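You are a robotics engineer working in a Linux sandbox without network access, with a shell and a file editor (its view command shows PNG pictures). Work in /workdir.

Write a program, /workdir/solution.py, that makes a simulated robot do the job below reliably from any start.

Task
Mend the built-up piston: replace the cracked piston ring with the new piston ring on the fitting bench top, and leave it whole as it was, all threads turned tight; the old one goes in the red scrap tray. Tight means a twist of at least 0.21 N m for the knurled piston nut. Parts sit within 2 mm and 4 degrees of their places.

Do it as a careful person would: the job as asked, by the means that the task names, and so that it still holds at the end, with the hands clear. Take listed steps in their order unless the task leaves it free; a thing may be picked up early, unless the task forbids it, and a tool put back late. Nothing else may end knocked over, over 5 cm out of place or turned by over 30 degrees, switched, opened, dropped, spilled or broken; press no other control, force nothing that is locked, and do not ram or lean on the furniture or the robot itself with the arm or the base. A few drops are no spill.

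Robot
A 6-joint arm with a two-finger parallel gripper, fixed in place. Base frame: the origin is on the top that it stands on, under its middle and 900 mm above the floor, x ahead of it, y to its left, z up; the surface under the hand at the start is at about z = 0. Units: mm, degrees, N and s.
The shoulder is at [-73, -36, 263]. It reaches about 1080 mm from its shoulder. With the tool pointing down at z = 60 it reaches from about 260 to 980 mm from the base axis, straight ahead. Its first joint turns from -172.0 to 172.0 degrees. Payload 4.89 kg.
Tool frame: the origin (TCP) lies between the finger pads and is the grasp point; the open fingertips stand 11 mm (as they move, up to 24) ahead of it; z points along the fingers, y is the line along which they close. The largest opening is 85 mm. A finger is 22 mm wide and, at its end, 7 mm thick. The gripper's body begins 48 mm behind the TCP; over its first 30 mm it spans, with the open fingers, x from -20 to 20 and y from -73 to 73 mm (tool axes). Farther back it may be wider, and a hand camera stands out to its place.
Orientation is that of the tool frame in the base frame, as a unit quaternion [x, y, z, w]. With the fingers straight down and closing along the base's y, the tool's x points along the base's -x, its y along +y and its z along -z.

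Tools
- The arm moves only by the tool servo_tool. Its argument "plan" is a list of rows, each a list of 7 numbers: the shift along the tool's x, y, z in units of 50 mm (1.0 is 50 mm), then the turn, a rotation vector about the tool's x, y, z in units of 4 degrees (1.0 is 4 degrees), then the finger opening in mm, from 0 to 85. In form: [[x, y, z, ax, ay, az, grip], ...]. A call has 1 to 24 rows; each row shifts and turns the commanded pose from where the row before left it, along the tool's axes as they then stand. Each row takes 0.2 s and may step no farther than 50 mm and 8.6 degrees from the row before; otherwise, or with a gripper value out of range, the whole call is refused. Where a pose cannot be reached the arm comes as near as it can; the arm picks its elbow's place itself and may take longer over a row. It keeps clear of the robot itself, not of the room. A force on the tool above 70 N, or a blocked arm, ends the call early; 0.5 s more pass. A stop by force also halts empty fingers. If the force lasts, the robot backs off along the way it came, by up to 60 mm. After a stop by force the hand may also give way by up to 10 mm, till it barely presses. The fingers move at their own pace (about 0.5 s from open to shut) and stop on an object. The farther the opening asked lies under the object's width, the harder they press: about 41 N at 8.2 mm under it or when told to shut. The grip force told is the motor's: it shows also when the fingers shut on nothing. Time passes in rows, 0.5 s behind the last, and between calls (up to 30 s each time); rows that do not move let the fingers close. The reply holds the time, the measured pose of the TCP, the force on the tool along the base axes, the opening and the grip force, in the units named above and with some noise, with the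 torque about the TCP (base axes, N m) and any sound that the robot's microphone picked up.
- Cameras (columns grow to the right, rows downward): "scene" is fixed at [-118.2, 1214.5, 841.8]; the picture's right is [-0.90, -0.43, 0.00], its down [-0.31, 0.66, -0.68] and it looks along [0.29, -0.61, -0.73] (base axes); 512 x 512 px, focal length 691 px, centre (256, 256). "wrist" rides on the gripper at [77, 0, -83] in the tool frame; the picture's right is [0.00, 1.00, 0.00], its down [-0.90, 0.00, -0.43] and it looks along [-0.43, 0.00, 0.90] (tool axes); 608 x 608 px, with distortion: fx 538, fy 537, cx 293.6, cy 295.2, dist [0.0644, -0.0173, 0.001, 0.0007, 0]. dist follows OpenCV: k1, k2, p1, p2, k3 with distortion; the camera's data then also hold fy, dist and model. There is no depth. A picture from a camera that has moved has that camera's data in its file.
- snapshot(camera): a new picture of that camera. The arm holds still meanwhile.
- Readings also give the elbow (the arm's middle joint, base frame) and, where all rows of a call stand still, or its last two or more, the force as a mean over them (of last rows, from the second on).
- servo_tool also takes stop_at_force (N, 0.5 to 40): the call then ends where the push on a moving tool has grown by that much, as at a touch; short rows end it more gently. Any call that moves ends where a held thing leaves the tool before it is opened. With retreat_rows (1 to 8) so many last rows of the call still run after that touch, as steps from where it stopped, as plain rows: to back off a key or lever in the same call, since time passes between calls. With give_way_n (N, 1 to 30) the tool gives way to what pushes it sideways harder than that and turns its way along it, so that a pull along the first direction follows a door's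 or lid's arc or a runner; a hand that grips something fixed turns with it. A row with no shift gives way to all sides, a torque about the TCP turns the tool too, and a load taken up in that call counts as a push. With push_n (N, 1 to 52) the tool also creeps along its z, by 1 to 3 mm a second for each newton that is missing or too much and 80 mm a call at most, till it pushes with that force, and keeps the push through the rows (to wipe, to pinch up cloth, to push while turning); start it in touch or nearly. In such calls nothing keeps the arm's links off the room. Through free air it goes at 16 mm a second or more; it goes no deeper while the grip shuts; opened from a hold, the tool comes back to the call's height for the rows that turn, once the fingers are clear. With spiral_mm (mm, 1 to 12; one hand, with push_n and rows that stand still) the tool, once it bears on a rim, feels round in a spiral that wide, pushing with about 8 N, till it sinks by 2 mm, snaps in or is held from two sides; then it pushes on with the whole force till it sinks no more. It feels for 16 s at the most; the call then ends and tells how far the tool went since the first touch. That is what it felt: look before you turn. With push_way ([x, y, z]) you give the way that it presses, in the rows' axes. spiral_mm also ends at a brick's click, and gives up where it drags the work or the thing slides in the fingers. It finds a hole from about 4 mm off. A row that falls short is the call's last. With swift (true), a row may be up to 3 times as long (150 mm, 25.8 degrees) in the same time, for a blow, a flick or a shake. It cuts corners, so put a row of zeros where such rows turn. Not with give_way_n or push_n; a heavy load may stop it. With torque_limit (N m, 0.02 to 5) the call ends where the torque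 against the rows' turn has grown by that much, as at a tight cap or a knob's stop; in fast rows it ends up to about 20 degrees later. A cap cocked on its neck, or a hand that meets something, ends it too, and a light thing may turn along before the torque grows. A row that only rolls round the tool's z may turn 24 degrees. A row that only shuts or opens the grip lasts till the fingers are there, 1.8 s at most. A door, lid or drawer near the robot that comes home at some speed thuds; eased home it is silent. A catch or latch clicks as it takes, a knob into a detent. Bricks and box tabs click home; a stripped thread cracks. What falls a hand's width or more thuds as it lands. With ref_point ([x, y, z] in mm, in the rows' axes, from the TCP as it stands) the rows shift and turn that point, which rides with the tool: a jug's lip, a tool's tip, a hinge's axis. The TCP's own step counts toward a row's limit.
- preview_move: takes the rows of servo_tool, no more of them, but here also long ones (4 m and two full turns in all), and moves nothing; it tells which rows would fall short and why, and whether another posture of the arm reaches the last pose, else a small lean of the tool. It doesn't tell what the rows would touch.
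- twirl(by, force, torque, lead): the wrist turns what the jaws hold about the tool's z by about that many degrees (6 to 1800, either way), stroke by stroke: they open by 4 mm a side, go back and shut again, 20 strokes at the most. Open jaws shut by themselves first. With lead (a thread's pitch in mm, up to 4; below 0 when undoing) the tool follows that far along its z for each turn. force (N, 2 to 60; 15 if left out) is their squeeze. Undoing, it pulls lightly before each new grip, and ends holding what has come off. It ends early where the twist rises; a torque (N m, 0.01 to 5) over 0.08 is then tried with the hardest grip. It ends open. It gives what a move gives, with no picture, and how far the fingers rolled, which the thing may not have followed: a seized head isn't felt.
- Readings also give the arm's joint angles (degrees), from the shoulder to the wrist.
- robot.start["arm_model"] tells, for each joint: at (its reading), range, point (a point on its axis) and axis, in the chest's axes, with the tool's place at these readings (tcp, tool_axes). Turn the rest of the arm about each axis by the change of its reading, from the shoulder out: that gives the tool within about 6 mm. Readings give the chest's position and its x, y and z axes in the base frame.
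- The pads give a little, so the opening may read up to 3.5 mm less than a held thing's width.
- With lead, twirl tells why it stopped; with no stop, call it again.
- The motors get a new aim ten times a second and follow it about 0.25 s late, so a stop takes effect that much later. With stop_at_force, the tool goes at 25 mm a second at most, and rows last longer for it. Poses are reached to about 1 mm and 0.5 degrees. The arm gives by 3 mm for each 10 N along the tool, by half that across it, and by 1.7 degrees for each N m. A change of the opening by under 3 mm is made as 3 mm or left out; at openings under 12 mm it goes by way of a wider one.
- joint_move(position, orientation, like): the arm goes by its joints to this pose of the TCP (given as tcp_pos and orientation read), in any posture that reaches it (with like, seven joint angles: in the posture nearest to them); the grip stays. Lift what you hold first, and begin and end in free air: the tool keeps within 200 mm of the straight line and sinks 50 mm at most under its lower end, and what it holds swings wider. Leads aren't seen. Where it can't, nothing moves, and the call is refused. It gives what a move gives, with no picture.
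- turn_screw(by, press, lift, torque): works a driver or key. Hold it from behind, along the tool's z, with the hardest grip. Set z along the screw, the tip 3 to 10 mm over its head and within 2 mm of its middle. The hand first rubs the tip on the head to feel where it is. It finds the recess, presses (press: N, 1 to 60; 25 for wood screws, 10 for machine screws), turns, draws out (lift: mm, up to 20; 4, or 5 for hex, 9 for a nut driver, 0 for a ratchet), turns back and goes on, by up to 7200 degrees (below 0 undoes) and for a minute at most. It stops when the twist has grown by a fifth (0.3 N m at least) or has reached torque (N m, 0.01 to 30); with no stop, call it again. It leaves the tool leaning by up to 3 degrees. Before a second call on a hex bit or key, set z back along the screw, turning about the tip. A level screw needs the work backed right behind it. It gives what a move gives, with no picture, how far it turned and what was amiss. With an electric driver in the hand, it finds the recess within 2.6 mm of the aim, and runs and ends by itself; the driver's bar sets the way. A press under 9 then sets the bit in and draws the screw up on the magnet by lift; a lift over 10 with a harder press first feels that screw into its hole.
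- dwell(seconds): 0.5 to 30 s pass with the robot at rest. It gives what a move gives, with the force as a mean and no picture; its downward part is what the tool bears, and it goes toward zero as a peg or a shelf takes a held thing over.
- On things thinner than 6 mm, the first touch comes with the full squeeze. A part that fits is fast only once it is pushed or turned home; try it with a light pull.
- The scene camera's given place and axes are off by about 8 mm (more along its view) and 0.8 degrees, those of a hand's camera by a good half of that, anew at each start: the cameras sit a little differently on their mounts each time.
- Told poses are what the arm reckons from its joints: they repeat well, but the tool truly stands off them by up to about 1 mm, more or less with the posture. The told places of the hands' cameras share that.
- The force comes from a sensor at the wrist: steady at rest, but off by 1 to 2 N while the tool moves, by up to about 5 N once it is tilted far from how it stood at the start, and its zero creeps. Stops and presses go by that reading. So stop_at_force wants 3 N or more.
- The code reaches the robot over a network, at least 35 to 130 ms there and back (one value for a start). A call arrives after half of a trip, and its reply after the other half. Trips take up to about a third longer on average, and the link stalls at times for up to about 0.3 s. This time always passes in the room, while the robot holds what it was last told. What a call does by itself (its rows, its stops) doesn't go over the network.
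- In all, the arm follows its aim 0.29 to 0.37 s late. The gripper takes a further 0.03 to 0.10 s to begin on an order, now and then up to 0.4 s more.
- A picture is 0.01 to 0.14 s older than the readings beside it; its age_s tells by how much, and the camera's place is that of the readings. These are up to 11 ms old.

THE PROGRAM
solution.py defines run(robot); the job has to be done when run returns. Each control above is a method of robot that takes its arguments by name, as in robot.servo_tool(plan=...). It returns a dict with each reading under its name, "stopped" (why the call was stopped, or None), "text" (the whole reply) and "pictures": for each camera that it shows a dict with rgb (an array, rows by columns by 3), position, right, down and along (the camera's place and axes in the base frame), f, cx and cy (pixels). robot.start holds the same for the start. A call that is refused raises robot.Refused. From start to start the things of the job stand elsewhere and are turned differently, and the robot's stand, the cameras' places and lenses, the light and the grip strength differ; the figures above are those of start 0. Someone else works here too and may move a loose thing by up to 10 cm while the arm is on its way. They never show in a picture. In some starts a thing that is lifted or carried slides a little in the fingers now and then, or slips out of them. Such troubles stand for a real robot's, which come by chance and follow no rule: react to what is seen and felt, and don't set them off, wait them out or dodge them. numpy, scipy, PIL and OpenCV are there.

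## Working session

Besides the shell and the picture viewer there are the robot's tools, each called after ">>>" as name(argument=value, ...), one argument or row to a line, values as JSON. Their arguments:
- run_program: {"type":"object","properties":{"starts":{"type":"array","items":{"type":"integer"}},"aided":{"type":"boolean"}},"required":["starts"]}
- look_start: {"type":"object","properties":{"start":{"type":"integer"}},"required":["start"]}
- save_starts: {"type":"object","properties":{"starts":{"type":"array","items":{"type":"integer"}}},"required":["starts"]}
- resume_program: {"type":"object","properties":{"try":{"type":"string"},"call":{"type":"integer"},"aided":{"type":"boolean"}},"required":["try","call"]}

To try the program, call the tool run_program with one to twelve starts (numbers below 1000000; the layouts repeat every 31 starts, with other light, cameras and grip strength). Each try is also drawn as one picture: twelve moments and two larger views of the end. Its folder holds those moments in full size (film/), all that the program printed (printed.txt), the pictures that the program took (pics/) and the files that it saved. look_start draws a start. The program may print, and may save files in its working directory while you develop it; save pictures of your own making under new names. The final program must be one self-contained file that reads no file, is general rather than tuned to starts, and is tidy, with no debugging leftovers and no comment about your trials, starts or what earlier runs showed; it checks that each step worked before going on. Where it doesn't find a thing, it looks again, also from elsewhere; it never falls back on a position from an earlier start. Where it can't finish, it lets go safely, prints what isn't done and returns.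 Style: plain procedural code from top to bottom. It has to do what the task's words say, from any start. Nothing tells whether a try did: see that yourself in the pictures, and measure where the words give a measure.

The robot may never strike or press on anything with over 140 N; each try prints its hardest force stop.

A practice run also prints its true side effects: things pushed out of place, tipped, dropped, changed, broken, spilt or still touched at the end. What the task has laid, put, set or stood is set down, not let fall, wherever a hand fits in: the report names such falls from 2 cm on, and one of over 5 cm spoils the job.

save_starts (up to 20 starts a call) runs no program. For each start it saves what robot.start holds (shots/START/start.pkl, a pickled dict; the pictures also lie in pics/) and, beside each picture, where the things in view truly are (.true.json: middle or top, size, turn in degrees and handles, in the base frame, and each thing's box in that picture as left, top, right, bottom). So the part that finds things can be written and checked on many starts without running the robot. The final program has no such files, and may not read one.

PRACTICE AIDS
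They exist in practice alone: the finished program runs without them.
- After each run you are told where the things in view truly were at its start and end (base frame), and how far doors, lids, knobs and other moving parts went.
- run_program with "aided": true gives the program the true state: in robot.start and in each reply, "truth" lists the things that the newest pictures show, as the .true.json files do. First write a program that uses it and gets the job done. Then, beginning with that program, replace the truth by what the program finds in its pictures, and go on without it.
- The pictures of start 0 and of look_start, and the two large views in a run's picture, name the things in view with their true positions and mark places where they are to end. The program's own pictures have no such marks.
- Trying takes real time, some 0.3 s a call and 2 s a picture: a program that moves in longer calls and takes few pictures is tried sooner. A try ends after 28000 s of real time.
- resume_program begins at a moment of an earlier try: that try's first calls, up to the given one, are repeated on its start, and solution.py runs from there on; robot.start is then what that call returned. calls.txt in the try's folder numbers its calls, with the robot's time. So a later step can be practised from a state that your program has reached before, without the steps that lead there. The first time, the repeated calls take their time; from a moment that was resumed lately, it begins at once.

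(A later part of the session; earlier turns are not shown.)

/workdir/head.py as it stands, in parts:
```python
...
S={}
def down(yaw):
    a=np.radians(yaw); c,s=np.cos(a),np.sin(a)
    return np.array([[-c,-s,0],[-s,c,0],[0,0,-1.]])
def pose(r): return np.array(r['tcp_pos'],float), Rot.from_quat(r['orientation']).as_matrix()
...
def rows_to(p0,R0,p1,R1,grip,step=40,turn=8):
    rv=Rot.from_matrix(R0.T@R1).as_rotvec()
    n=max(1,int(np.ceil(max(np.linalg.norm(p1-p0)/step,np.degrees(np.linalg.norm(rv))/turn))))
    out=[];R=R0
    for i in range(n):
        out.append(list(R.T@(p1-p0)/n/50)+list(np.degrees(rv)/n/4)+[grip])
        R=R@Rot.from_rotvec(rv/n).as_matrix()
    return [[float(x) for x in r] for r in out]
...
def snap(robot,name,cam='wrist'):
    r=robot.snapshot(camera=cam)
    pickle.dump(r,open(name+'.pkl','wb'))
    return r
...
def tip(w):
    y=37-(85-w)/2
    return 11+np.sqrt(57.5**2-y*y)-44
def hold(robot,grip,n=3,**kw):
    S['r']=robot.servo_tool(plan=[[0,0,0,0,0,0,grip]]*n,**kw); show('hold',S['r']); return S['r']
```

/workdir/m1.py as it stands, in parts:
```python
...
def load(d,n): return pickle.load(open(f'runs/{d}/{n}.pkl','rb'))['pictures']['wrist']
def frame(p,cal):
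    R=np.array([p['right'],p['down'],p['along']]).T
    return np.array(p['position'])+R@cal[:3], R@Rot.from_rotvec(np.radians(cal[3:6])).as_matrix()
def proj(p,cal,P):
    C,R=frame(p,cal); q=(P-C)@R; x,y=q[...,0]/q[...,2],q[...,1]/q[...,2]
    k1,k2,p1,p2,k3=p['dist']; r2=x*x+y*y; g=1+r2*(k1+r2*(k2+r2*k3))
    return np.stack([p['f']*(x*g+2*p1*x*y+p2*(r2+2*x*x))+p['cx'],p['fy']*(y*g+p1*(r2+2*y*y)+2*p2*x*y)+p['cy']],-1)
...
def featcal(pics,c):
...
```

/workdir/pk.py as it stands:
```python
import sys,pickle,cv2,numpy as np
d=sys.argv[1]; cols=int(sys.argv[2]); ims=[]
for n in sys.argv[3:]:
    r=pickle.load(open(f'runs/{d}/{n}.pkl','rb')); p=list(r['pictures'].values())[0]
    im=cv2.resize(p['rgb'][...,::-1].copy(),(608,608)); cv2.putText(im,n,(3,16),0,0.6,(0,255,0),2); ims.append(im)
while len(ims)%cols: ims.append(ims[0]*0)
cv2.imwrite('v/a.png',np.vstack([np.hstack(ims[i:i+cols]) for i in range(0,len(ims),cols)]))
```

View /workdir/v/a.png

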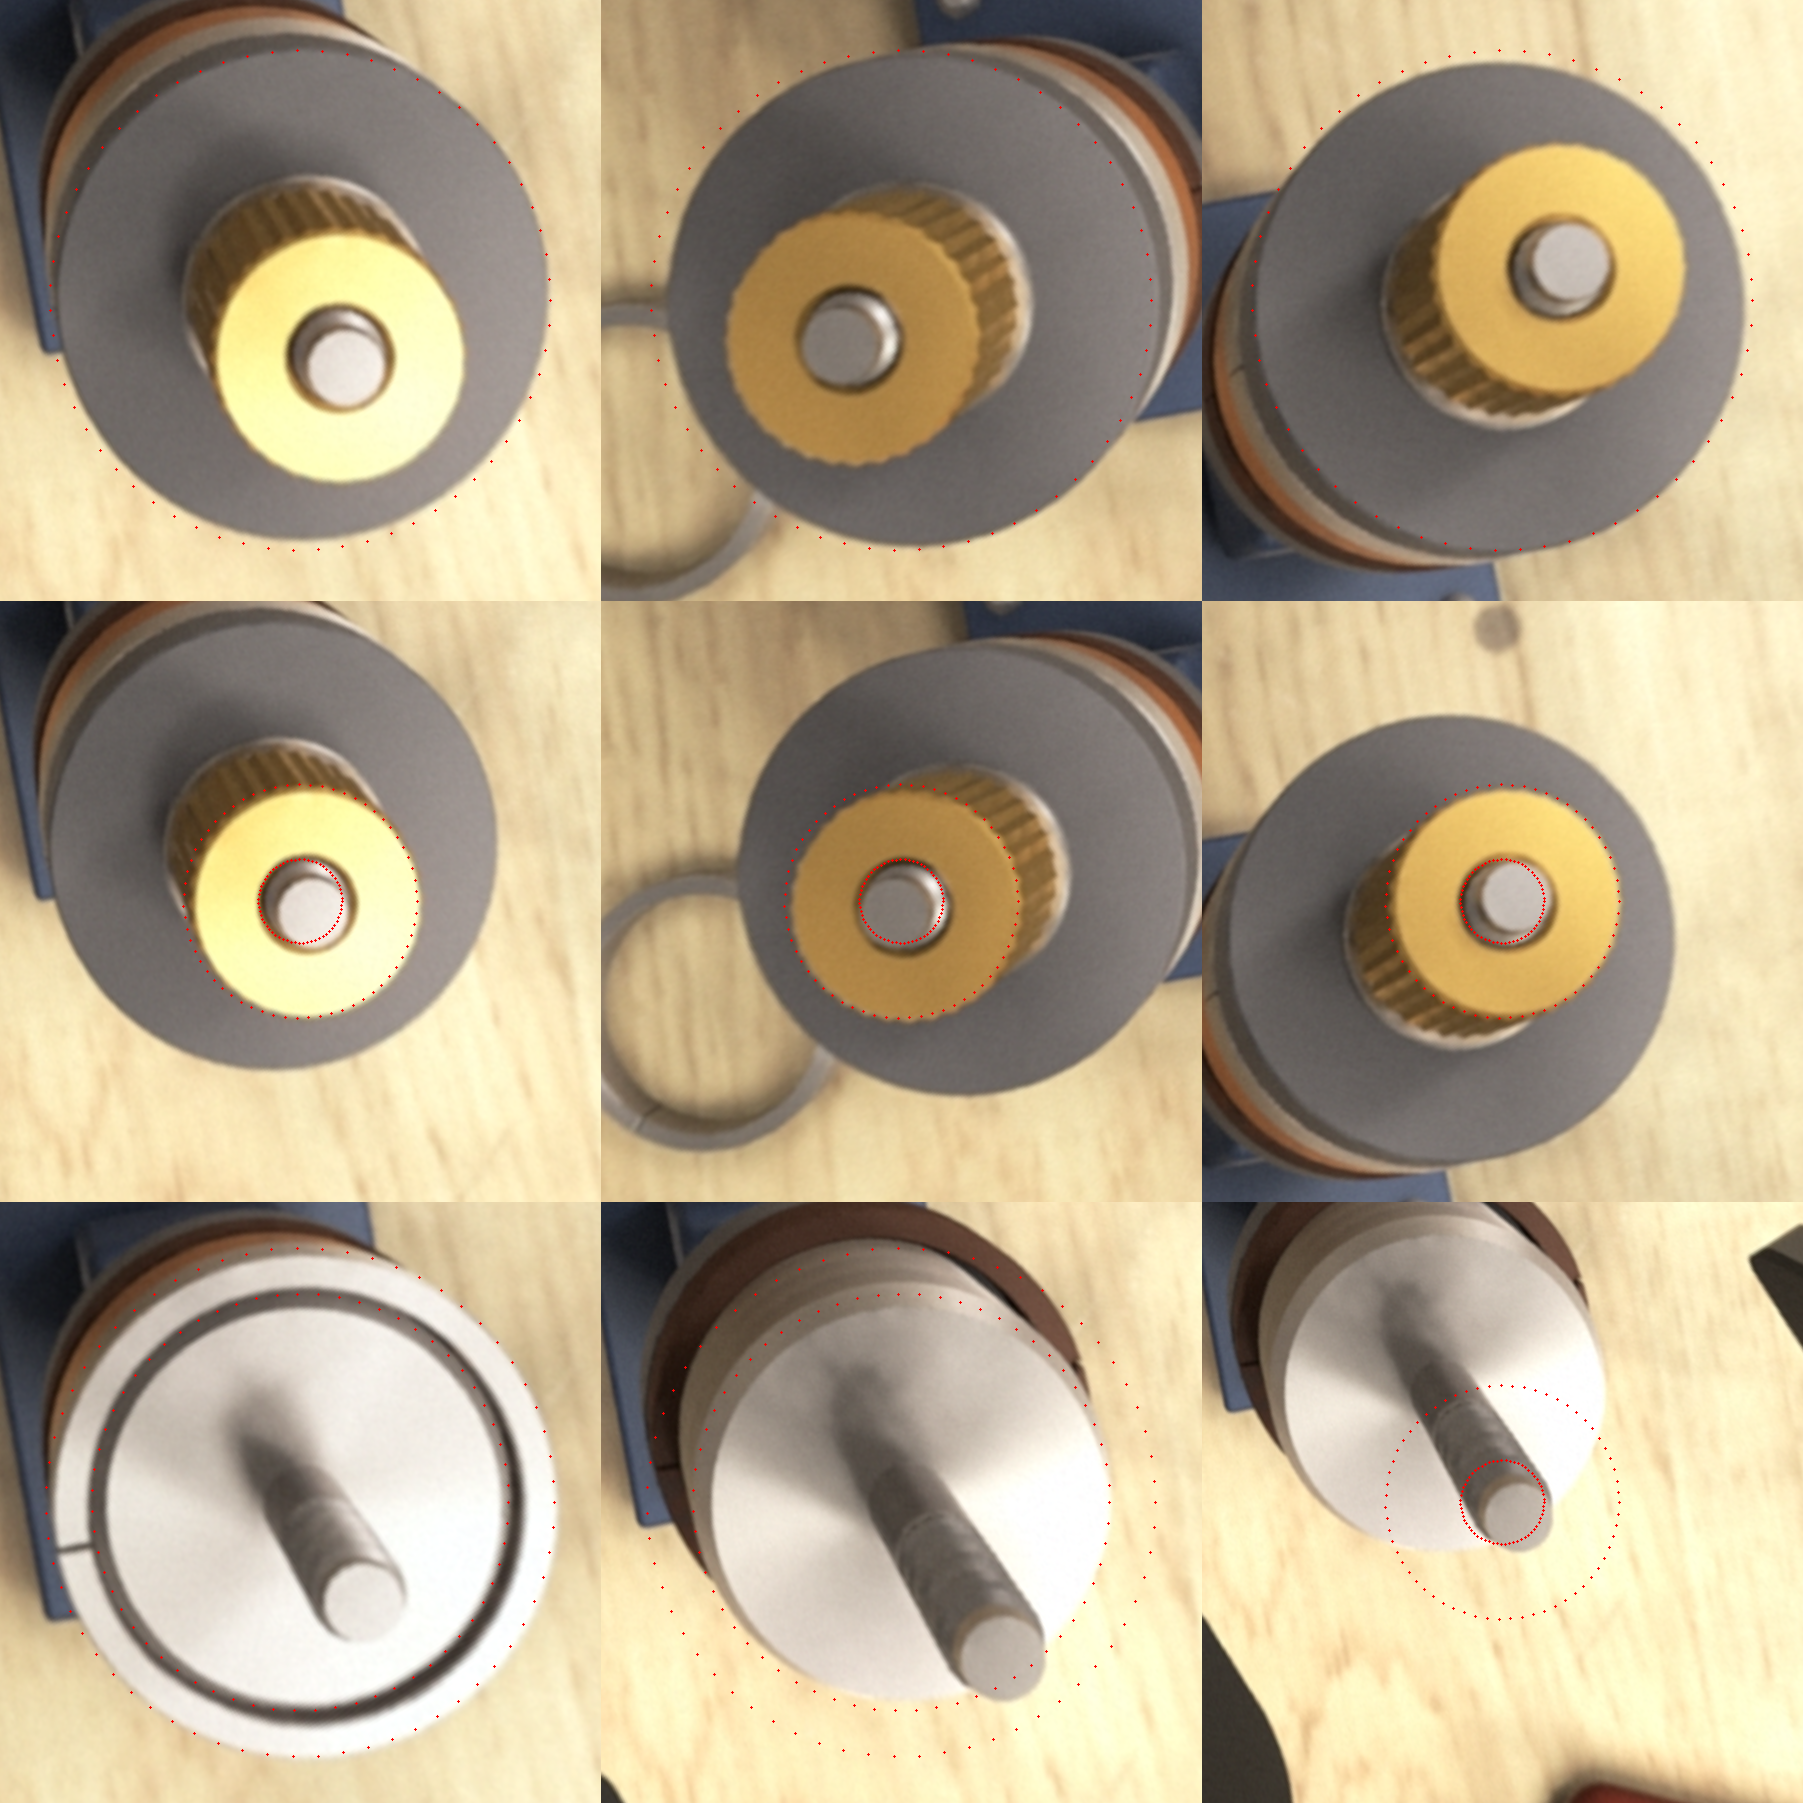

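```bash
cd /workdir; cat > m2.py <<'E'
from m1 import *
pics=[load('003_start0',n) for n in('a300','b0','b1','b2','c')]+[load('004_start0',n) for n in('all',)]
cal=featcal(pics,(144,670)); np.save('cal0.npy',cal)
def fitc(p,c,z,r,w=1.2,arc=(0,360)):
    c=np.array(c,float); g=cv2.GaussianBlur(p['rgb'].astype(np.float32),(0,0),.7)
    C,_=frame(p,cal); a0=np.arctan2(c[1]-C[1],c[0]-C[0])
    a=a0+np.radians(np.arange(*arc,3.)); u=np.c_[np.cos(a),np.sin(a)]
    for it in range(3):
        d=np.arange(-w,w,.05); P=c+u[:,None]*(r+d)[None,:,None]
        uv=proj(p,cal,np.dstack([P,np.full(P.shape[:2],z)]))
        v=np.stack([map_coordinates(g[...,k],[uv[...,1],uv[...,0]],order=3) for k in range(3)],-1)
        e=np.linalg.norm(np.gradient(v,axis=1),axis=2); k=e.argmax(1); Q=P[np.arange(len(a)),k]
        s=least_squares(lambda x:np.linalg.norm(Q-x[:2],axis=1)-x[2],[*c,r],loss='cauchy',f_scale=.1); c=s.x[:2]; r=s.x[2]
    return s.x.round(2),np.median(abs(s.fun)).round(3)
for n in('a300','b0','b1','b2','c'):
    p=load('003_start0',n); print(n,'foll',fitc(p,(144,670),104,29.7,arc=(-110,110)),'nut',fitc(p,(144,670),117,13.5),'hole',fitc(p,(144,670),117,5.8,.8))
for n in('p1','p2','p3','p4'):
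    p=load('004_start0',n); print(n,'hub',fitc(p,(144,670),94,24,.8),'stud',fitc(p,(144,670),118.5,4,.8))
p=load('004_start0','p1'); print('ring',fitc(p,(144,670),94,30.2,.8),fitc(p,(144,670),94,26.2,.8))
p=load('004_start0','f'); print('boss',fitc(p,(144,670),104,15,.8))
p=load('004_start0','u0'); print('foll',fitc(p,(60,560),10,29.7,2,arc=(-110,110)),fitc(p,(60,560),10,15,2),fitc(p,(60,560),10,5.8,1.5))
p=load('004_start0','u1'); print('ring',fitc(p,(150,410),7,30.2,1.5),fitc(p,(150,410),7,26,1.5))
p=load('004_start0','u2'); print('spacer',fitc(p,(50,460),10,29.2,1.5),fitc(p,(50,460),10,26,1.5))
p=load('004_start0','h'); print('nut',fitc(p,(151,500),13,13.5,1.5),fitc(p,(151,500),13,5.8,1.5))
E
time python3 m2.py;python3 pk.py 004_start0 3 u0 u1 u2 r0 r1 r2; cp v/a.png v/b.png
```

```text
1968 [-1.01 -1.95  2.13  0.33  0.05 -0.06] 0.18266704669167666
1861 [-0.95 -1.94  1.89  0.33  0.04 -0.05] 0.1519425649975119
a300 foll (array([144.55, 670.01,  29.77]), np.float64(0.051)) nut (array([144.72, 670.53,  13.57]), np.float64(0.048)) hole (array([144.68, 669.88,   5.32]), np.float64(0.17))
b0 foll (array([144.24, 669.09,  29.7 ]), np.float64(0.006)) nut (array([144.71, 670.34,  13.53]), np.float64(0.001)) hole (array([144.73, 670.39,   6.02]), np.float64(0.047))
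b1 foll (array([145.47, 670.2 ,  29.62]), np.float64(0.046)) nut (array([144.52, 670.61,  13.84]), np.float64(0.094)) hole (array([143.61, 670.76,   5.63]), np.float64(0.099))
b2 foll (array([143.47, 670.63,  29.62]), np.float64(0.003)) nut (array([144.71, 670.01,  13.49]), np.float64(0.05)) hole (array([144.3 , 670.11,   5.64]), np.float64(0.1))
c foll (array([143.95, 668.92,  29.5 ]), np.float64(0.051)) nut (array([144.61, 670.55,  13.5 ]), np.float64(0.048)) hole (array([144.63, 670.62,   6.08]), np.float64(0.05))
p1 hub (array([144.66, 670.45,  23.92]), np.float64(0.076)) stud (array([144.68, 670.73,   4.05]), np.float64(0.06))
p2 hub (array([144.58, 670.63,  23.78]), np.float64(0.05)) stud (array([144.76, 671.07,   4.06]), np.float64(0.065))
p3 hub (array([144.27, 670.29,  23.76]), np.float64(0.049)) stud (array([144.4 , 670.75,   4.07]), np.float64(0.094))
p4 hub (array([144.82, 670.27,  23.75]), np.float64(0.051)) stud (array([145.14, 671.  ,   4.04]), np.float64(0.026))
ring (array([144.71, 670.39,  30.19]), np.float64(0.052)) (array([144.7 , 670.35,  26.29]), np.float64(0.048))
boss (array([144.88, 670.34,  14.85]), np.float64(0.045))
foll (array([ 60.67, 558.98,  29.79]), np.float64(0.044)) (array([ 61.2 , 560.08,  14.87]), np.float64(0.002)) (array([ 61.19, 560.08,   5.65]), np.float64(0.048))
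ring (array([150.71, 410.17,  30.27]), np.float64(0.05)) (array([150.68, 410.1 ,  26.48]), np.float64(0.05))
spacer (array([ 50.89, 460.66,  29.47]), np.float64(0.051)) (array([ 50.88, 460.58,  26.56]), np.float64(0.049))
nut (array([151.27, 500.75,  13.47]), np.float64(0.048)) (array([151.36, 500.8 ,   5.92]), np.float64(0.047))
real	0m7.880s
user	0m8.044s
sys	0m0.320s
```

View /workdir/v/b.png

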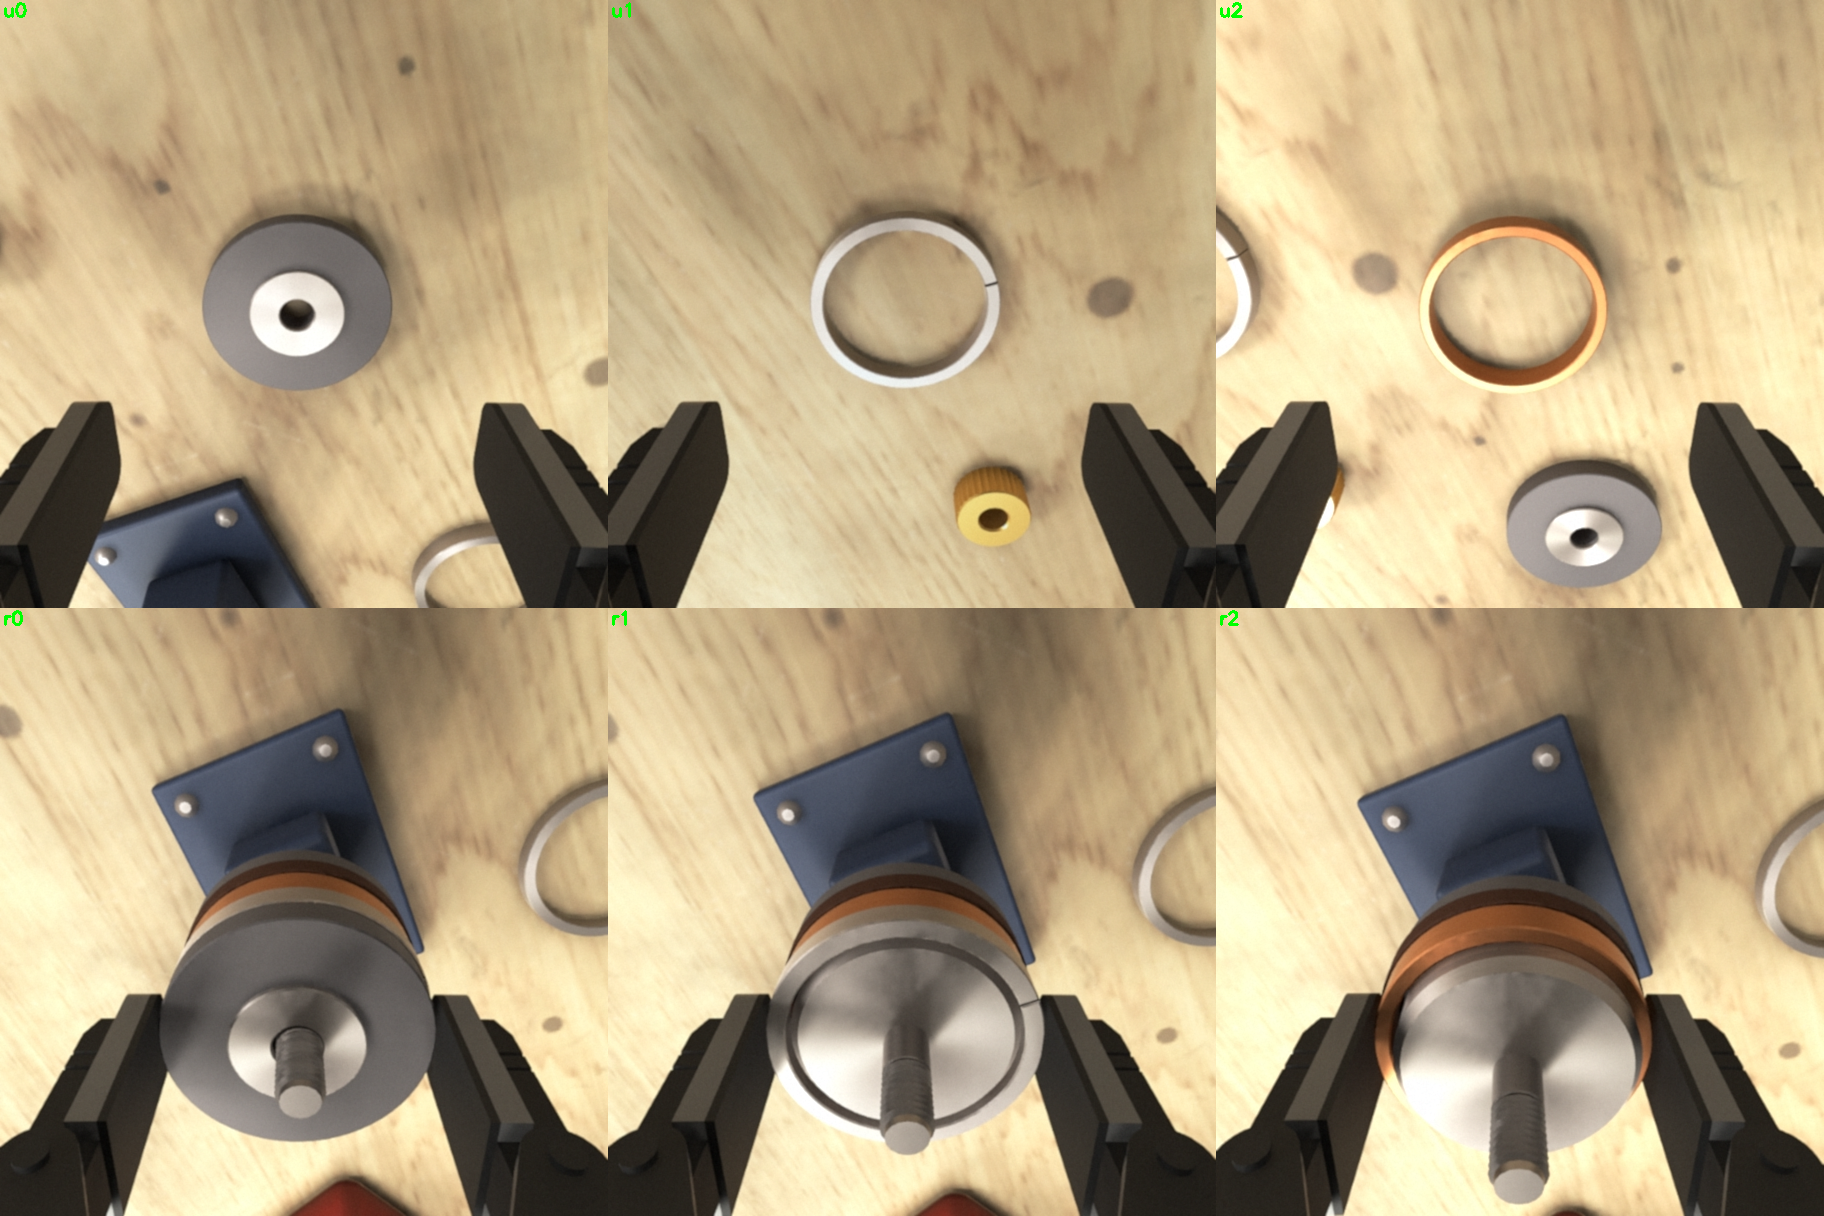

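```bash
cd /workdir; cat >> head.py <<'E'
def go2(robot,p,yaw,grip,step=40,tag='g2',**kw):
    p0,R0=S['cmd']
    R1=down(yaw) if np.isscalar(yaw) else yaw
    p=np.array(p,float)
    rows=rows_to(p0,R0,p+S['off'],R1,grip,step)
    for i in range(0,len(rows),24):
        S['r']=r=robot.servo_tool(plan=rows[i:i+24],**kw)
    S['cmd']=(p+S['off'],R1)
    q,R=pose(r)
    if r['stopped']: S['cmd']=(np.array([*(p+S['off'])[:2],q[2]+S['off'][2]]),R1)
    print(tag,p.round(1),'t',r['t'],'err',(q-p).round(1),np.degrees(Rot.from_matrix(R@R1.T).as_rotvec()).round(1),'F',r['contact_force'],'T',r['wrist_torque'],'w',r['gripper_width'],r['gripper_force'],(r['stopped'] or '')[:50])
    return r
def fine(robot,p,yaw,grip,**kw):
    for i in range(5):
        r=go2(robot,p,yaw,grip,tag='  fine',**kw)
        e=np.array(r['tcp_pos'])-p
        if np.hypot(*e[:2])<.2: break
        S['off']=S['off']-0.7*e
def sync():
    S['cmd']=pose(S['r']); S['off']=np.zeros(3)
def tr(r,name):
    for t in r.get('truth',[]):
        if name in t['name']: print('    >',t['name'],t.get('centre'),t.get('yaw'),t.get('tilt'),t.get('foot_top_z'))
E
cat head.py > solution.py; cat >> solution.py <<'E'
def run(robot):
    S['r']=r=robot.servo_tool(plan=[[0,0,0,0,0,0,78]]); sync()
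    c=np.array([144.65,670.35])
    yaw=np.degrees(np.arctan2(c[1],c[0]))-10
    go2(robot,[*c,170],yaw,78); go2(robot,[*c,125],yaw,78)
    fine(robot,np.array([*c,71.5+tip(61)]),yaw,78,step=10)
    hold(robot,50); go2(robot,[*c,150],yaw,50,step=8); tr(snap(robot,'s3'),'cracked')
    go2(robot,[204,914,150],yaw,50,step=25); snap(robot,'tray');go2(robot,[204,914,40],115,50,step=25)
    go2(robot,[204,914,10],115,50,step=5,stop_at_force=4); hold(robot,70); go2(robot,[204,914,150],yaw,70);tr(snap(robot,'tray2'),'cracked')
    for k,(xy,w,zb,h) in enumerate([((36.6,708.4),61,70,7),((50.9,460.6),59,77,10),((150.7,410.15),61,87,7),((61.2,560.1),60,94,10),((151.3,500.8),28,116,13)]):
        op=w+17
        go2(robot,[*xy,160],yaw,op); snap(robot,'w%d'%k); go2(robot,[*xy,80],yaw,op);snap(robot,'x%d'%k); go2(robot,[*xy,40],yaw,op)
        fine(robot,np.array([*xy,1.2+tip(w)]),yaw,op,step=10)
        zg=S['r']['tcp_pos'][2]
        hold(robot,w-11); go2(robot,[*xy,160],yaw,w-11,step=20); snap(robot,'y%d'%k)
        go2(robot,[*c,160],yaw,w-11,step=25); snap(robot,'z%d'%k)
        top=94 if k<3 else 118.5
        fine(robot,np.array([*c,zg+top+3]),yaw,w-11,step=10); snap(robot,'zz%d'%k)
        r=go2(robot,[*c,zg+zb-6],yaw,w-11,step=3,stop_at_force=4); print('   bottom at',r['tcp_pos'][2]-zg)
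        r=snap(robot,'in%d'%k); tr(r,'piston')
        if k==4: break
        hold(robot,op); go2(robot,[*c,160],yaw,op,step=20)
    r=robot.twirl(by=360,force=20,lead=1.5,torque=0.35); S['r']=r; print(r['text']); tr(snap(robot,'n1'),'nut')
E
```

```text
(no output)
```

>>> resume_program(
  try="004_start0",
  call=73,
  aided=true,
)

```text
start 0: the program ran to its end; ended at 460 s after 138 calls; force stops 0; side effects: none; picture: runs/005_start0/film.png
truly, at the start (base frame, mm): piston ring middle [36.0, 708.0, 4.0], turned 40.0 degrees; bronze spacer ring middle [144.0, 670.0, 82.0], turned 90.0 degrees; piston ring middle [144.0, 670.0, 90.0], turned 90.0 degrees; piston follower middle [144.0, 670.0, 99.0], turned 90.0 degrees; knurled piston nut middle [144.0, 670.0, 110.0], turned 90.0 degrees; cracked piston ring middle [144.0, 670.0, 74.0], turned 90.0 degrees; scrap tray top [204.0, 914.0, 4.0], turned 115.0 degrees; ear defenders middle [-296.0, 490.0, 418.0], turned -90.0 degrees; steel parts dish middle [-176.0, 300.0, 21.0], turned 90.0 degrees; job card middle [-136.0, 470.0, 0.0], turned 96.0 degrees; ink pad middle [-136.0, 640.0, 8.0], turned 90.0 degrees
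truly, at the end (base frame, mm): piston ring middle [144.0, 670.0, 74.0], turned 36.0 degrees; bronze spacer ring middle [201.0, 906.0, 16.0], turned 137.0 degrees; piston ring middle [144.0, 670.0, 81.0], turned 90.0 degrees; piston follower middle [144.0, 670.0, 99.0], turned 90.0 degrees; knurled piston nut middle [149.0, 572.0, 7.0], turned 104.0 degrees; cracked piston ring middle [201.0, 906.0, 8.0], turned 137.0 degrees; scrap tray top [202.0, 913.0, 4.0], turned 115.0 degrees; red scrap tray middle [202.0, 913.0, 13.0], turned 115.0 degrees; ink pad middle [-136.0, 640.0, 8.0], turned 90.0 degrees; rubber stamp middle [-136.0, 770.0, 39.0], turned 90.0 degrees; job card middle [-136.0, 470.0, 0.0], turned 96.0 degrees
truly, parts that move: vice jaw slides from 0 (shut) to 80 (open) mm: 0 at the start, 0 to 0 on the way, 0 at the end
 -0.5, 0.1] T [0.06, -0.04, 0.02] w 45.1 0.1 
g2 [151.3 500.8  40. ] t 407.6 err [ 0.3  1.5 -1.4] [0.4 0.  0.4] F [-0.1, -0.4, 0.5] T [0.05, -0.02, 0.03] w 45.1 0.2 
  fine [151.3 500.8  25.1] t 408.7 err [ 0.6  1.5 -1.8] [0.4 0.  0.4] F [0.2, -0.5, 0.2] T [0.05, 0.03, 0.05] w 45.1 0.2 
  fine [151.3 500.8  25.1] t 409.6 err [ 0.1  0.  -1. ] [0.4 0.  0.4] F [0.4, -0.1, -0.3] T [-0.01, 0.06, 0.03] w 45.1 0.1 
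hold t 411.2 p [151.3, 501.0, 24.4] q [-0.561, 0.828, 0.003, 0.002] F [0.8, -0.3, -0.3] T [0.0, 0.07, 0.03] w 26.9 34.9 j7 -3.9 stop None pics []
g2 [151.3 500.8 160. ] t 413.3 err [-0.4 -0.8 -0.4] [0.4 0.  0.4] F [-0.3, -0.5, -1.5] T [0.05, -0.04, 0.0] w 26.9 35.0 
g2 [144.6 670.4 160. ] t 415.0 err [  1.2 -50.1   0.9] [ 0.3 -0.1  0.4] F [0.3, -0.7, -0.1] T [0.07, 0.05, 0.02] w 17.3 0.0 stopped in row 6: the held thing left the tool; th
  fine [144.6 670.4 145.6] t 416.3 err [  1.  -50.6  -0.2] [0.4 0.  0.4] F [0.6, -0.2, 0.5] T [0.01, 0.09, 0.03] w 17.3 0.0 
  fine [144.6 670.4 145.6] t 417.8 err [ -0.3 -14.9  -0.3] [0.4 0.  0.4] F [-0.2, -0.6, -0.5] T [0.06, -0.03, 0.02] w 17.3 0.0 
  fine [144.6 670.4 145.6] t 418.9 err [ 0.2 -4.4 -0.4] [0.4 0.  0.4] F [-0.5, -1.2, 0.0] T [0.15, -0.07, 0.02] w 17.3 0.0 
  fine [144.6 670.4 145.6] t 419.8 err [ 0.  -1.6  0.1] [0.4 0.  0.4] F [-0.4, -1.0, -0.7] T [0.11, -0.06, 0.04] w 17.3 0.0 
  fine [144.6 670.4 145.6] t 420.7 err [ 0.4 -0.1  0.3] [0.4 0.  0.4] F [-0.2, -0.9, 0.1] T [0.1, -0.03, 0.01] w 17.3 0.1 
g2 [144.6 670.4 134.1] t 422.4 err [ 0.5 -0.2  0.1] [0.4 0.  0.4] F [0.4, -0.8, -0.1] T [0.1, 0.06, 0.04] w 17.3 0.2 
   bottom at 110.1
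    > piston ring [144.0, 670.0, 74.0] 36.0 0 [70.0, 77.0]
    > piston ring [144.0, 670.0, 81.0] 90.0 0 [77.0, 84.0]
    > piston follower [144.0, 670.0, 99.0] 90.0 0 [94.0, 104.0]
    > knurled piston nut [149.0, 572.0, 7.0] 104.0 0 [0.0, 13.0]
    > cracked piston ring [201.0, 906.0, 8.0] 137.0 0 [4.0, 11.0]
t: 460.2
tcp_pos: [143.0, 670.7, 134.9]
orientation: [0.504, 0.864, 0.003, -0.004]
contact_force: [0.4, -0.5, 0.4]
mean force: [0.25, -0.51, 0.11]
wrist_torque: [0.06, 0.06, 0.03]
gripper_width: 16.3
gripper_force: 0.0
joint angles: [71.4, 35.3, 0.0, 91.3, 127.0, 89.6, 131.9]
elbow: [132.1, 235.0, 610.1]
chest position: [-0.1, -0.1, 262.9]
chest axes: [[1.0, 0.0, 0.0], [0.0, 1.0, 0.0], [0.0, 0.0, 1.0]]
fingers rolled: 290.0
strokes: 5
stopped: it turns too hard, or the strokes slip, at about 0.33 N m
    > knurled piston nut [149.0, 572.0, 7.0] 104.0 0 [0.0, 13.0]
```

```bash
cd /workdir; grep -v "^chest\|^elbow\|^joint" runs/005_start0/printed.txt | cut -c1-190 | head -84
```

```text
g2 [144.6 670.4 170. ] t 281.5 err [-0.1  0.1  0. ] [ 0.3 -0.2  0. ] F [0.0, -0.3, 0.1] T [0.04, 0.01, -0.02] w 78.4 0.2 
g2 [144.6 670.4 125. ] t 282.6 err [ 0.2  0.6 -0.4] [ 0.1 -0.2  0. ] F [0.2, -0.7, 0.8] T [0.08, 0.04, 0.03] w 78.4 0.0 
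  fine [144.6 670.4  90.3] t 284.1 err [ 0.2  0.9 -0.3] [ 0.3 -0.2  0. ] F [0.8, -0.8, 0.4] T [0.11, 0.11, 0.02] w 78.4 0.0 
  fine [144.6 670.4  90.3] t 285.1 err [ 0.2  0.8 -0.3] [ 0.3 -0.2  0. ] F [0.7, -1.0, 0.1] T [0.13, 0.1, 0.02] w 78.4 0.0 
  fine [144.6 670.4  90.3] t 286.0 err [-0.5 -0.5 -0.2] [ 0.3 -0.2  0. ] F [0.3, -0.3, -0.3] T [0.05, 0.06, 0.02] w 78.4 0.1 
  fine [144.6 670.4  90.3] t 286.9 err [-0.5 -0.5 -0.2] [ 0.3 -0.2  0. ] F [0.4, -0.5, -0.1] T [0.07, 0.08, 0.01] w 78.4 0.0 
  fine [144.6 670.4  90.3] t 287.8 err [ 0.7 -0.1 -0.3] [ 0.3 -0.2  0. ] F [0.2, -0.3, 0.4] T [0.04, 0.04, 0.02] w 78.4 0.1 
hold t 289.3 p [144.5, 670.4, 90.9] q [-0.558, 0.83, 0.001, 0.003] F [-2.1, 0.6, -0.2] T [0.07, 0.06, 0.01] w 60.5 37.2 j7 3.6 stop None pics []
g2 [144.6 670.4 150. ] t 291.7 err [ 0.  -0.4  0.5] [ 0.3 -0.2  0. ] F [-0.2, -0.5, -0.8] T [0.07, -0.02, 0.0] w 60.5 36.8 
    > cracked piston ring [145.0, 669.0, 133.0] 90.0 0 [130.0, 137.0]
g2 [204. 914. 150.] t 294.7 err [-3.4 -6.8  1.6] [ 0.3 -0.2  0. ] F [0.3, -1.2, -1.1] T [0.15, 0.03, 0.02] w 60.5 36.7 
g2 [204. 914.  40.] t 296.8 err [-2.8 -6.1  1.4] [ 0.4 -0.2  0.1] F [0.2, -0.2, -0.6] T [0.02, 0.05, 0.03] w 60.5 36.8 
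g2 [204. 914.  10.] t 298.5 err [-2.8 -6.2 15.4] [ 0.4 -0.1  0. ] F [0.2, 0.0, 0.3] T [-0.01, 0.05, 0.03] w 60.5 36.4 stopped in row 6: the force on the tool changed by
hold t 300.0 p [201.2, 907.8, 25.4] q [0.843, -0.537, -0.001, -0.004] F [0.2, -0.2, -0.2] T [0.02, 0.04, 0.03] w 70.4 0.0 j7 -42.2 stop None pics []
g2 [204. 914. 150.] t 301.9 err [-3.4 -7.4  0.5] [ 0.8 -0.3  0.4] F [0.7, -0.4, -0.3] T [0.06, 0.11, 0.0] w 70.4 0.0 
    > cracked piston ring [201.0, 906.0, 8.0] 137.0 0 [4.0, 11.0]
g2 [ 36.6 708.4 160. ] t 304.4 err [-2.7 -7.1 -2. ] [ 0.5 -0.2  0.4] F [0.4, -0.2, -0.1] T [0.02, 0.06, 0.01] w 78.4 0.0 
g2 [ 36.6 708.4  80. ] t 305.7 err [-2.4 -6.3 -2.3] [ 0.4 -0.2  0.4] F [-0.1, -0.6, 0.2] T [0.09, -0.01, 0.03] w 78.4 0.0 
g2 [ 36.6 708.4  40. ] t 306.7 err [-2.6 -6.3 -2.1] [ 0.4 -0.2  0.4] F [-0.3, -0.4, -0.1] T [0.05, -0.05, 0.02] w 78.4 0.0 
  fine [ 36.6 708.4  20. ] t 308.0 err [-2.6 -6.1 -2.5] [ 0.4 -0.2  0.4] F [0.3, -0.9, 0.5] T [0.12, 0.03, 0.03] w 78.4 0.1 
  fine [ 36.6 708.4  20. ] t 308.9 err [-0.9 -1.7 -0.2] [ 0.4 -0.2  0.4] F [0.0, -0.8, -0.4] T [0.1, -0.01, 0.03] w 78.4 0.0 
  fine [ 36.6 708.4  20. ] t 309.8 err [-0.1 -1.3 -0.3] [ 0.4 -0.2  0.4] F [-0.3, -0.9, -0.7] T [0.12, -0.05, 0.02] w 78.4 0.0 
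  fine [ 36.6 708.4  20. ] t 310.7 err [ 0.3  0.1 -0.2] [ 0.4 -0.2  0.4] F [0.0, -1.1, -0.4] T [0.13, 0.0, 0.01] w 78.4 0.0 
  fine [ 36.6 708.4  20. ] t 311.7 err [ 0.3  0.1 -0.2] [ 0.4 -0.2  0.4] F [0.1, -1.0, -0.7] T [0.13, 0.0, 0.01] w 78.4 0.0 
hold t 313.2 p [36.9, 708.6, 20.0] q [-0.561, 0.828, 0.002, 0.003] F [0.5, -0.5, 0.0] T [0.1, 0.03, 0.02] w 60.5 35.7 j7 12.8 stop None pics []
g2 [ 36.6 708.4 160. ] t 315.5 err [-0.8 -1.1 -0.1] [ 0.4 -0.2  0.4] F [0.2, 0.2, -1.4] T [-0.04, 0.04, 0.0] w 59.5 34.7 
g2 [144.6 670.4 160. ] t 317.3 err [ 0.  -0.6 -0.1] [ 0.5 -0.2  0.4] F [-0.3, -0.2, -0.1] T [-0.01, -0.04, 0.01] w 59.5 34.5 
  fine [144.6 670.4 116.8] t 319.2 err [-0.2 -0.2  0.1] [ 0.4 -0.2  0.4] F [0.4, -1.3, -0.2] T [0.18, 0.08, 0.03] w 59.5 34.9 
  fine [144.6 670.4 116.8] t 320.1 err [-0.2 -0.2  0.1] [ 0.4 -0.2  0.4] F [0.2, -1.4, -0.1] T [0.18, 0.04, 0.03] w 59.5 34.1 
  fine [144.6 670.4 116.8] t 321.0 err [0.5 0.  0.1] [ 0.4 -0.2  0.4] F [0.5, -1.4, -1.1] T [0.19, 0.08, 0.02] w 59.5 34.0 
  fine [144.6 670.4 116.8] t 322.0 err [-0.2 -0.4  0. ] [ 0.4 -0.2  0.4] F [0.5, -0.7, -0.7] T [0.09, 0.06, 0.02] w 59.5 34.5 
  fine [144.6 670.4 116.8] t 322.9 err [-0.1 -0.2  0. ] [ 0.4 -0.2  0.4] F [0.4, -0.9, -0.6] T [0.11, 0.06, 0.03] w 59.5 34.1 
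g2 [144.6 670.4  83.8] t 325.9 err [-0.5  0.8  6. ] [ 0.4 -0.2  0.4] F [-0.3, -0.8, 1.0] T [0.12, 0.01, 0.03] w 59.5 34.0 stopped in row 11: the force on the tool changed b
   bottom at 70.0
    > piston ring [145.0, 670.0, 74.0] 36.0 0 [70.0, 77.0]
    > piston ring [150.0, 411.0, 4.0] 90.0 0 [0.0, 7.0]
    > piston follower [60.0, 559.0, 5.0] 90.0 0 [0.0, 10.0]
    > knurled piston nut [150.0, 500.0, 7.0] 102.0 0 [0.0, 13.0]
    > cracked piston ring [201.0, 906.0, 8.0] 137.0 0 [4.0, 11.0]
hold t 327.6 p [144.2, 671.0, 89.8] q [-0.561, 0.828, 0.002, 0.003] F [0.1, -1.1, 0.4] T [0.15, 0.02, 0.02] w 78.7 0.1 j7 3.2 stop None pics []
g2 [144.6 670.4 160. ] t 329.1 err [-0.2 -0.4  0. ] [ 0.5 -0.2  0.4] F [0.6, -0.5, -0.9] T [0.06, 0.09, 0.01] w 78.7 0.0 
g2 [ 50.9 460.6 160. ] t 331.0 err [-0.2 -1.2 -2. ] [ 0.8 -0.3  0.4] F [0.4, 0.4, -0.2] T [-0.07, 0.07, 0.01] w 75.5 0.1 
g2 [ 50.9 460.6  80. ] t 332.2 err [ 0.4  0.1 -1.7] [ 0.4 -0.3  0.4] F [0.8, -0.4, -0.2] T [0.03, 0.13, 0.02] w 75.5 0.2 
g2 [ 50.9 460.6  40. ] t 333.2 err [ 0.5  0.5 -2.1] [ 0.4 -0.3  0.4] F [0.7, -0.6, 0.3] T [0.08, 0.1, 0.03] w 75.5 0.0 
  fine [ 50.9 460.6  20.5] t 334.4 err [ 0.4  0.6 -1.5] [ 0.4 -0.3  0.4] F [0.0, -0.3, 0.2] T [0.03, 0.0, 0.03] w 75.5 0.1 
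  fine [ 50.9 460.6  20.5] t 335.3 err [ 0.4  0.6 -1.4] [ 0.5 -0.2  0.4] F [-0.1, -0.4, 0.4] T [0.05, -0.02, 0.02] w 75.5 0.1 
  fine [ 50.9 460.6  20.5] t 336.2 err [ 0.  -0.5  0. ] [ 0.5 -0.2  0.4] F [-0.3, -0.4, 0.1] T [0.04, -0.05, 0.01] w 75.5 0.0 
  fine [ 50.9 460.6  20.5] t 337.1 err [ 0.1 -0.4  0. ] [ 0.5 -0.2  0.4] F [-0.2, -0.3, -0.1] T [0.04, -0.03, 0.02] w 75.5 0.1 
  fine [ 50.9 460.6  20.5] t 338.1 err [-0.5  0.2 -0.4] [ 0.5 -0.2  0.4] F [0.7, -0.2, -0.3] T [0.01, 0.11, 0.02] w 75.5 0.0 
hold t 339.6 p [50.6, 461.0, 21.7] q [-0.561, 0.828, 0.002, 0.004] F [0.4, -0.9, 4.4] T [-0.01, 0.14, 0.0] w 47.7 0.0 j7 6.1 stop None pics []
g2 [ 50.9 460.6 160. ] t 341.7 err [ 0.2 -1.   0.7] [ 0.5 -0.2  0.4] F [0.1, -0.2, -0.4] T [0.01, 0.02, 0.0] w 47.7 0.1 
g2 [144.6 670.4 160. ] t 344.5 err [ 0.5 -0.5  2.4] [ 0.4 -0.2  0.4] F [-0.1, -1.0, -0.3] T [0.13, -0.01, 0.01] w 47.7 0.1 
  fine [144.6 670.4 117.1] t 346.4 err [ 0.2 -0.4  2. ] [ 0.5 -0.2  0.4] F [0.3, -0.4, 0.0] T [0.04, 0.05, 0.03] w 47.7 0.0 
  fine [144.6 670.4 117.1] t 347.3 err [ 0.2 -0.1  0.8] [ 0.5 -0.2  0.4] F [0.0, -0.7, -0.1] T [0.08, 0.01, 0.01] w 47.7 0.1 
  fine [144.6 670.4 117.1] t 348.2 err [-0.2  0.8 -0.3] [ 0.5 -0.2  0.4] F [-0.1, -0.9, 0.2] T [0.11, 0.0, 0.02] w 47.7 0.0 
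  fine [144.6 670.4 117.1] t 349.1 err [ 0.3 -0.1 -0.3] [ 0.5 -0.2  0.4] F [0.2, -0.7, -0.2] T [0.09, 0.03, 0.02] w 47.7 0.0 
  fine [144.6 670.4 117.1] t 350.0 err [ 0.2 -0.1 -0.4] [ 0.5 -0.2  0.4] F [0.0, -0.6, -0.3] T [0.07, 0.0, 0.02] w 47.7 0.0 
g2 [144.6 670.4  91.1] t 351.4 err [ 0.2 -0.2 24. ] [ 0.4 -0.3  0.4] F [0.5, -0.8, 0.8] T [0.07, 0.11, 0.03] w 47.7 0.1 stopped in row 3: the force on the tool changed by
   bottom at 95.0
    > piston ring [145.0, 670.0, 74.0] 36.0 0 [70.0, 77.0]
    > piston ring [150.0, 411.0, 4.0] 90.0 0 [0.0, 7.0]
    > piston follower [60.0, 559.0, 5.0] 90.0 0 [0.0, 10.0]
    > knurled piston nut [150.0, 500.0, 7.0] 102.0 0 [0.0, 13.0]
    > cracked piston ring [201.0, 906.0, 8.0] 137.0 0 [4.0, 11.0]
hold t 353.0 p [144.8, 670.2, 115.1] q [-0.561, 0.828, 0.003, 0.004] F [0.7, -0.9, 0.0] T [0.11, 0.1, 0.02] w 76.8 0.0 j7 3.1 stop None pics []
g2 [144.6 670.4 160. ] t 354.4 err [ 0.2 -0.4  0.4] [ 0.5 -0.2  0.4] F [0.6, 0.0, -1.6] T [-0.01, 0.1, 0.0] w 76.8 0.1 
g2 [150.7 410.2 160. ] t 356.4 err [ 0.3 -0.1 -2.1] [ 0.8 -0.2  0.4] F [0.3, -0.5, -0.7] T [0.06, 0.05, 0.02] w 76.8 0.1 
g2 [150.7 410.2  80. ] t 357.9 err [ 0.6  0.2 -1.4] [ 0.4 -0.3  0.4] F [-0.1, -0.3, 0.2] T [0.01, -0.01, 0.03] w 76.8 0.0 
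g2 [150.7 410.2  40. ] t 359.0 err [ 0.6  0.6 -2.1] [ 0.4 -0.3  0.4] F [0.5, -0.6, 0.4] T [0.06, 0.08, 0.03] w 76.8 0.1 
  fine [150.7 410.2  20. ] t 360.3 err [ 0.7  0.9 -2.4] [ 0.4 -0.3  0.4] F [0.8, -0.1, 0.5] T [0.0, 0.12, 0.03] w 76.8 0.1 
  fine [150.7 410.2  20. ] t 361.2 err [-0.2  0.1 -0.2] [ 0.4 -0.3  0.4] F [0.3, -0.4, -0.2] T [0.05, 0.05, 0.01] w 76.8 0.0 
  fine [150.7 410.2  20. ] t 362.1 err [-0.1  0.2 -0.1] [ 0.4 -0.3  0.4] F [0.3, 0.0, -0.4] T [-0.01, 0.04, 0.02] w 76.8 0.0 
hold t 363.6 p [150.5, 410.3, 19.9] q [-0.561, 0.828, 0.003, 0.004] F [0.2, -0.4, -0.4] T [0.04, 0.08, 0.02] w 60.5 38.9 j7 -9.3 stop None pics []
g2 [150.7 410.2 160. ] t 365.9 err [-0.3 -0.8 -0.1] [ 0.4 -0.3  0.4] F [-0.1, -0.1, -1.5] T [-0.01, -0.01, 0.0] w 60.5 39.3 
g2 [144.6 670.4 160. ] t 368.9 err [-0.2 -0.6  1.3] [ 0.4 -0.3  0.4] F [0.5, -1.6, -0.2] T [0.2, 0.07, 0.02] w 60.5 38.7 
  fine [144.6 670.4 116.9] t 370.8 err [-0.1 -0.9  1.7] [ 0.5 -0.2  0.4] F [0.2, -0.1, -0.3] T [-0.01, 0.03, 0.03] w 60.5 40.2 
  fine [144.6 670.4 116.9] t 371.7 err [-0.5  0.1  0.5] [ 0.4 -0.3  0.4] F [0.6, -0.2, 0.0] T [0.01, 0.09, 0.03] w 60.5 39.4 
  fine [144.6 670.4 116.9] t 372.6 err [-0.3  0.1  0.5] [ 0.5 -0.2  0.4] F [0.7, -0.5, -0.1] T [0.04, 0.11, 0.03] w 60.5 39.5 
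  fine [144.6 670.4 116.9] t 373.5 err [ 0.8 -0.5 -0.7] [ 0.4 -0.3  0.4] F [0.1, -0.3, -0.4] T [0.02, 0.02, 0.04] w 60.5 39.9 
  fine [144.6 670.4 116.9] t 374.5 err [-0.6  0.1  0.5] [ 0.5 -0.2  0.4] F [-0.2, -0.3, -0.5] T [0.03, -0.03, 0.02] w 60.5 39.4 
g2 [144.6 670.4 100.9] t 376.5 err [-0.3 -0.1  0.5] [0.4 0.  0.4] F [-3.0, -2.3, 0.8] T [0.1, 0.05, 0.04] w 60.5 38.8 
   bottom at 81.5
    > piston ring [145.0, 670.0, 74.0] 36.0 0 [70.0, 77.0]
    > piston ring [145.0, 670.0, 85.0] 90.0 0 [81.0, 89.0]
```

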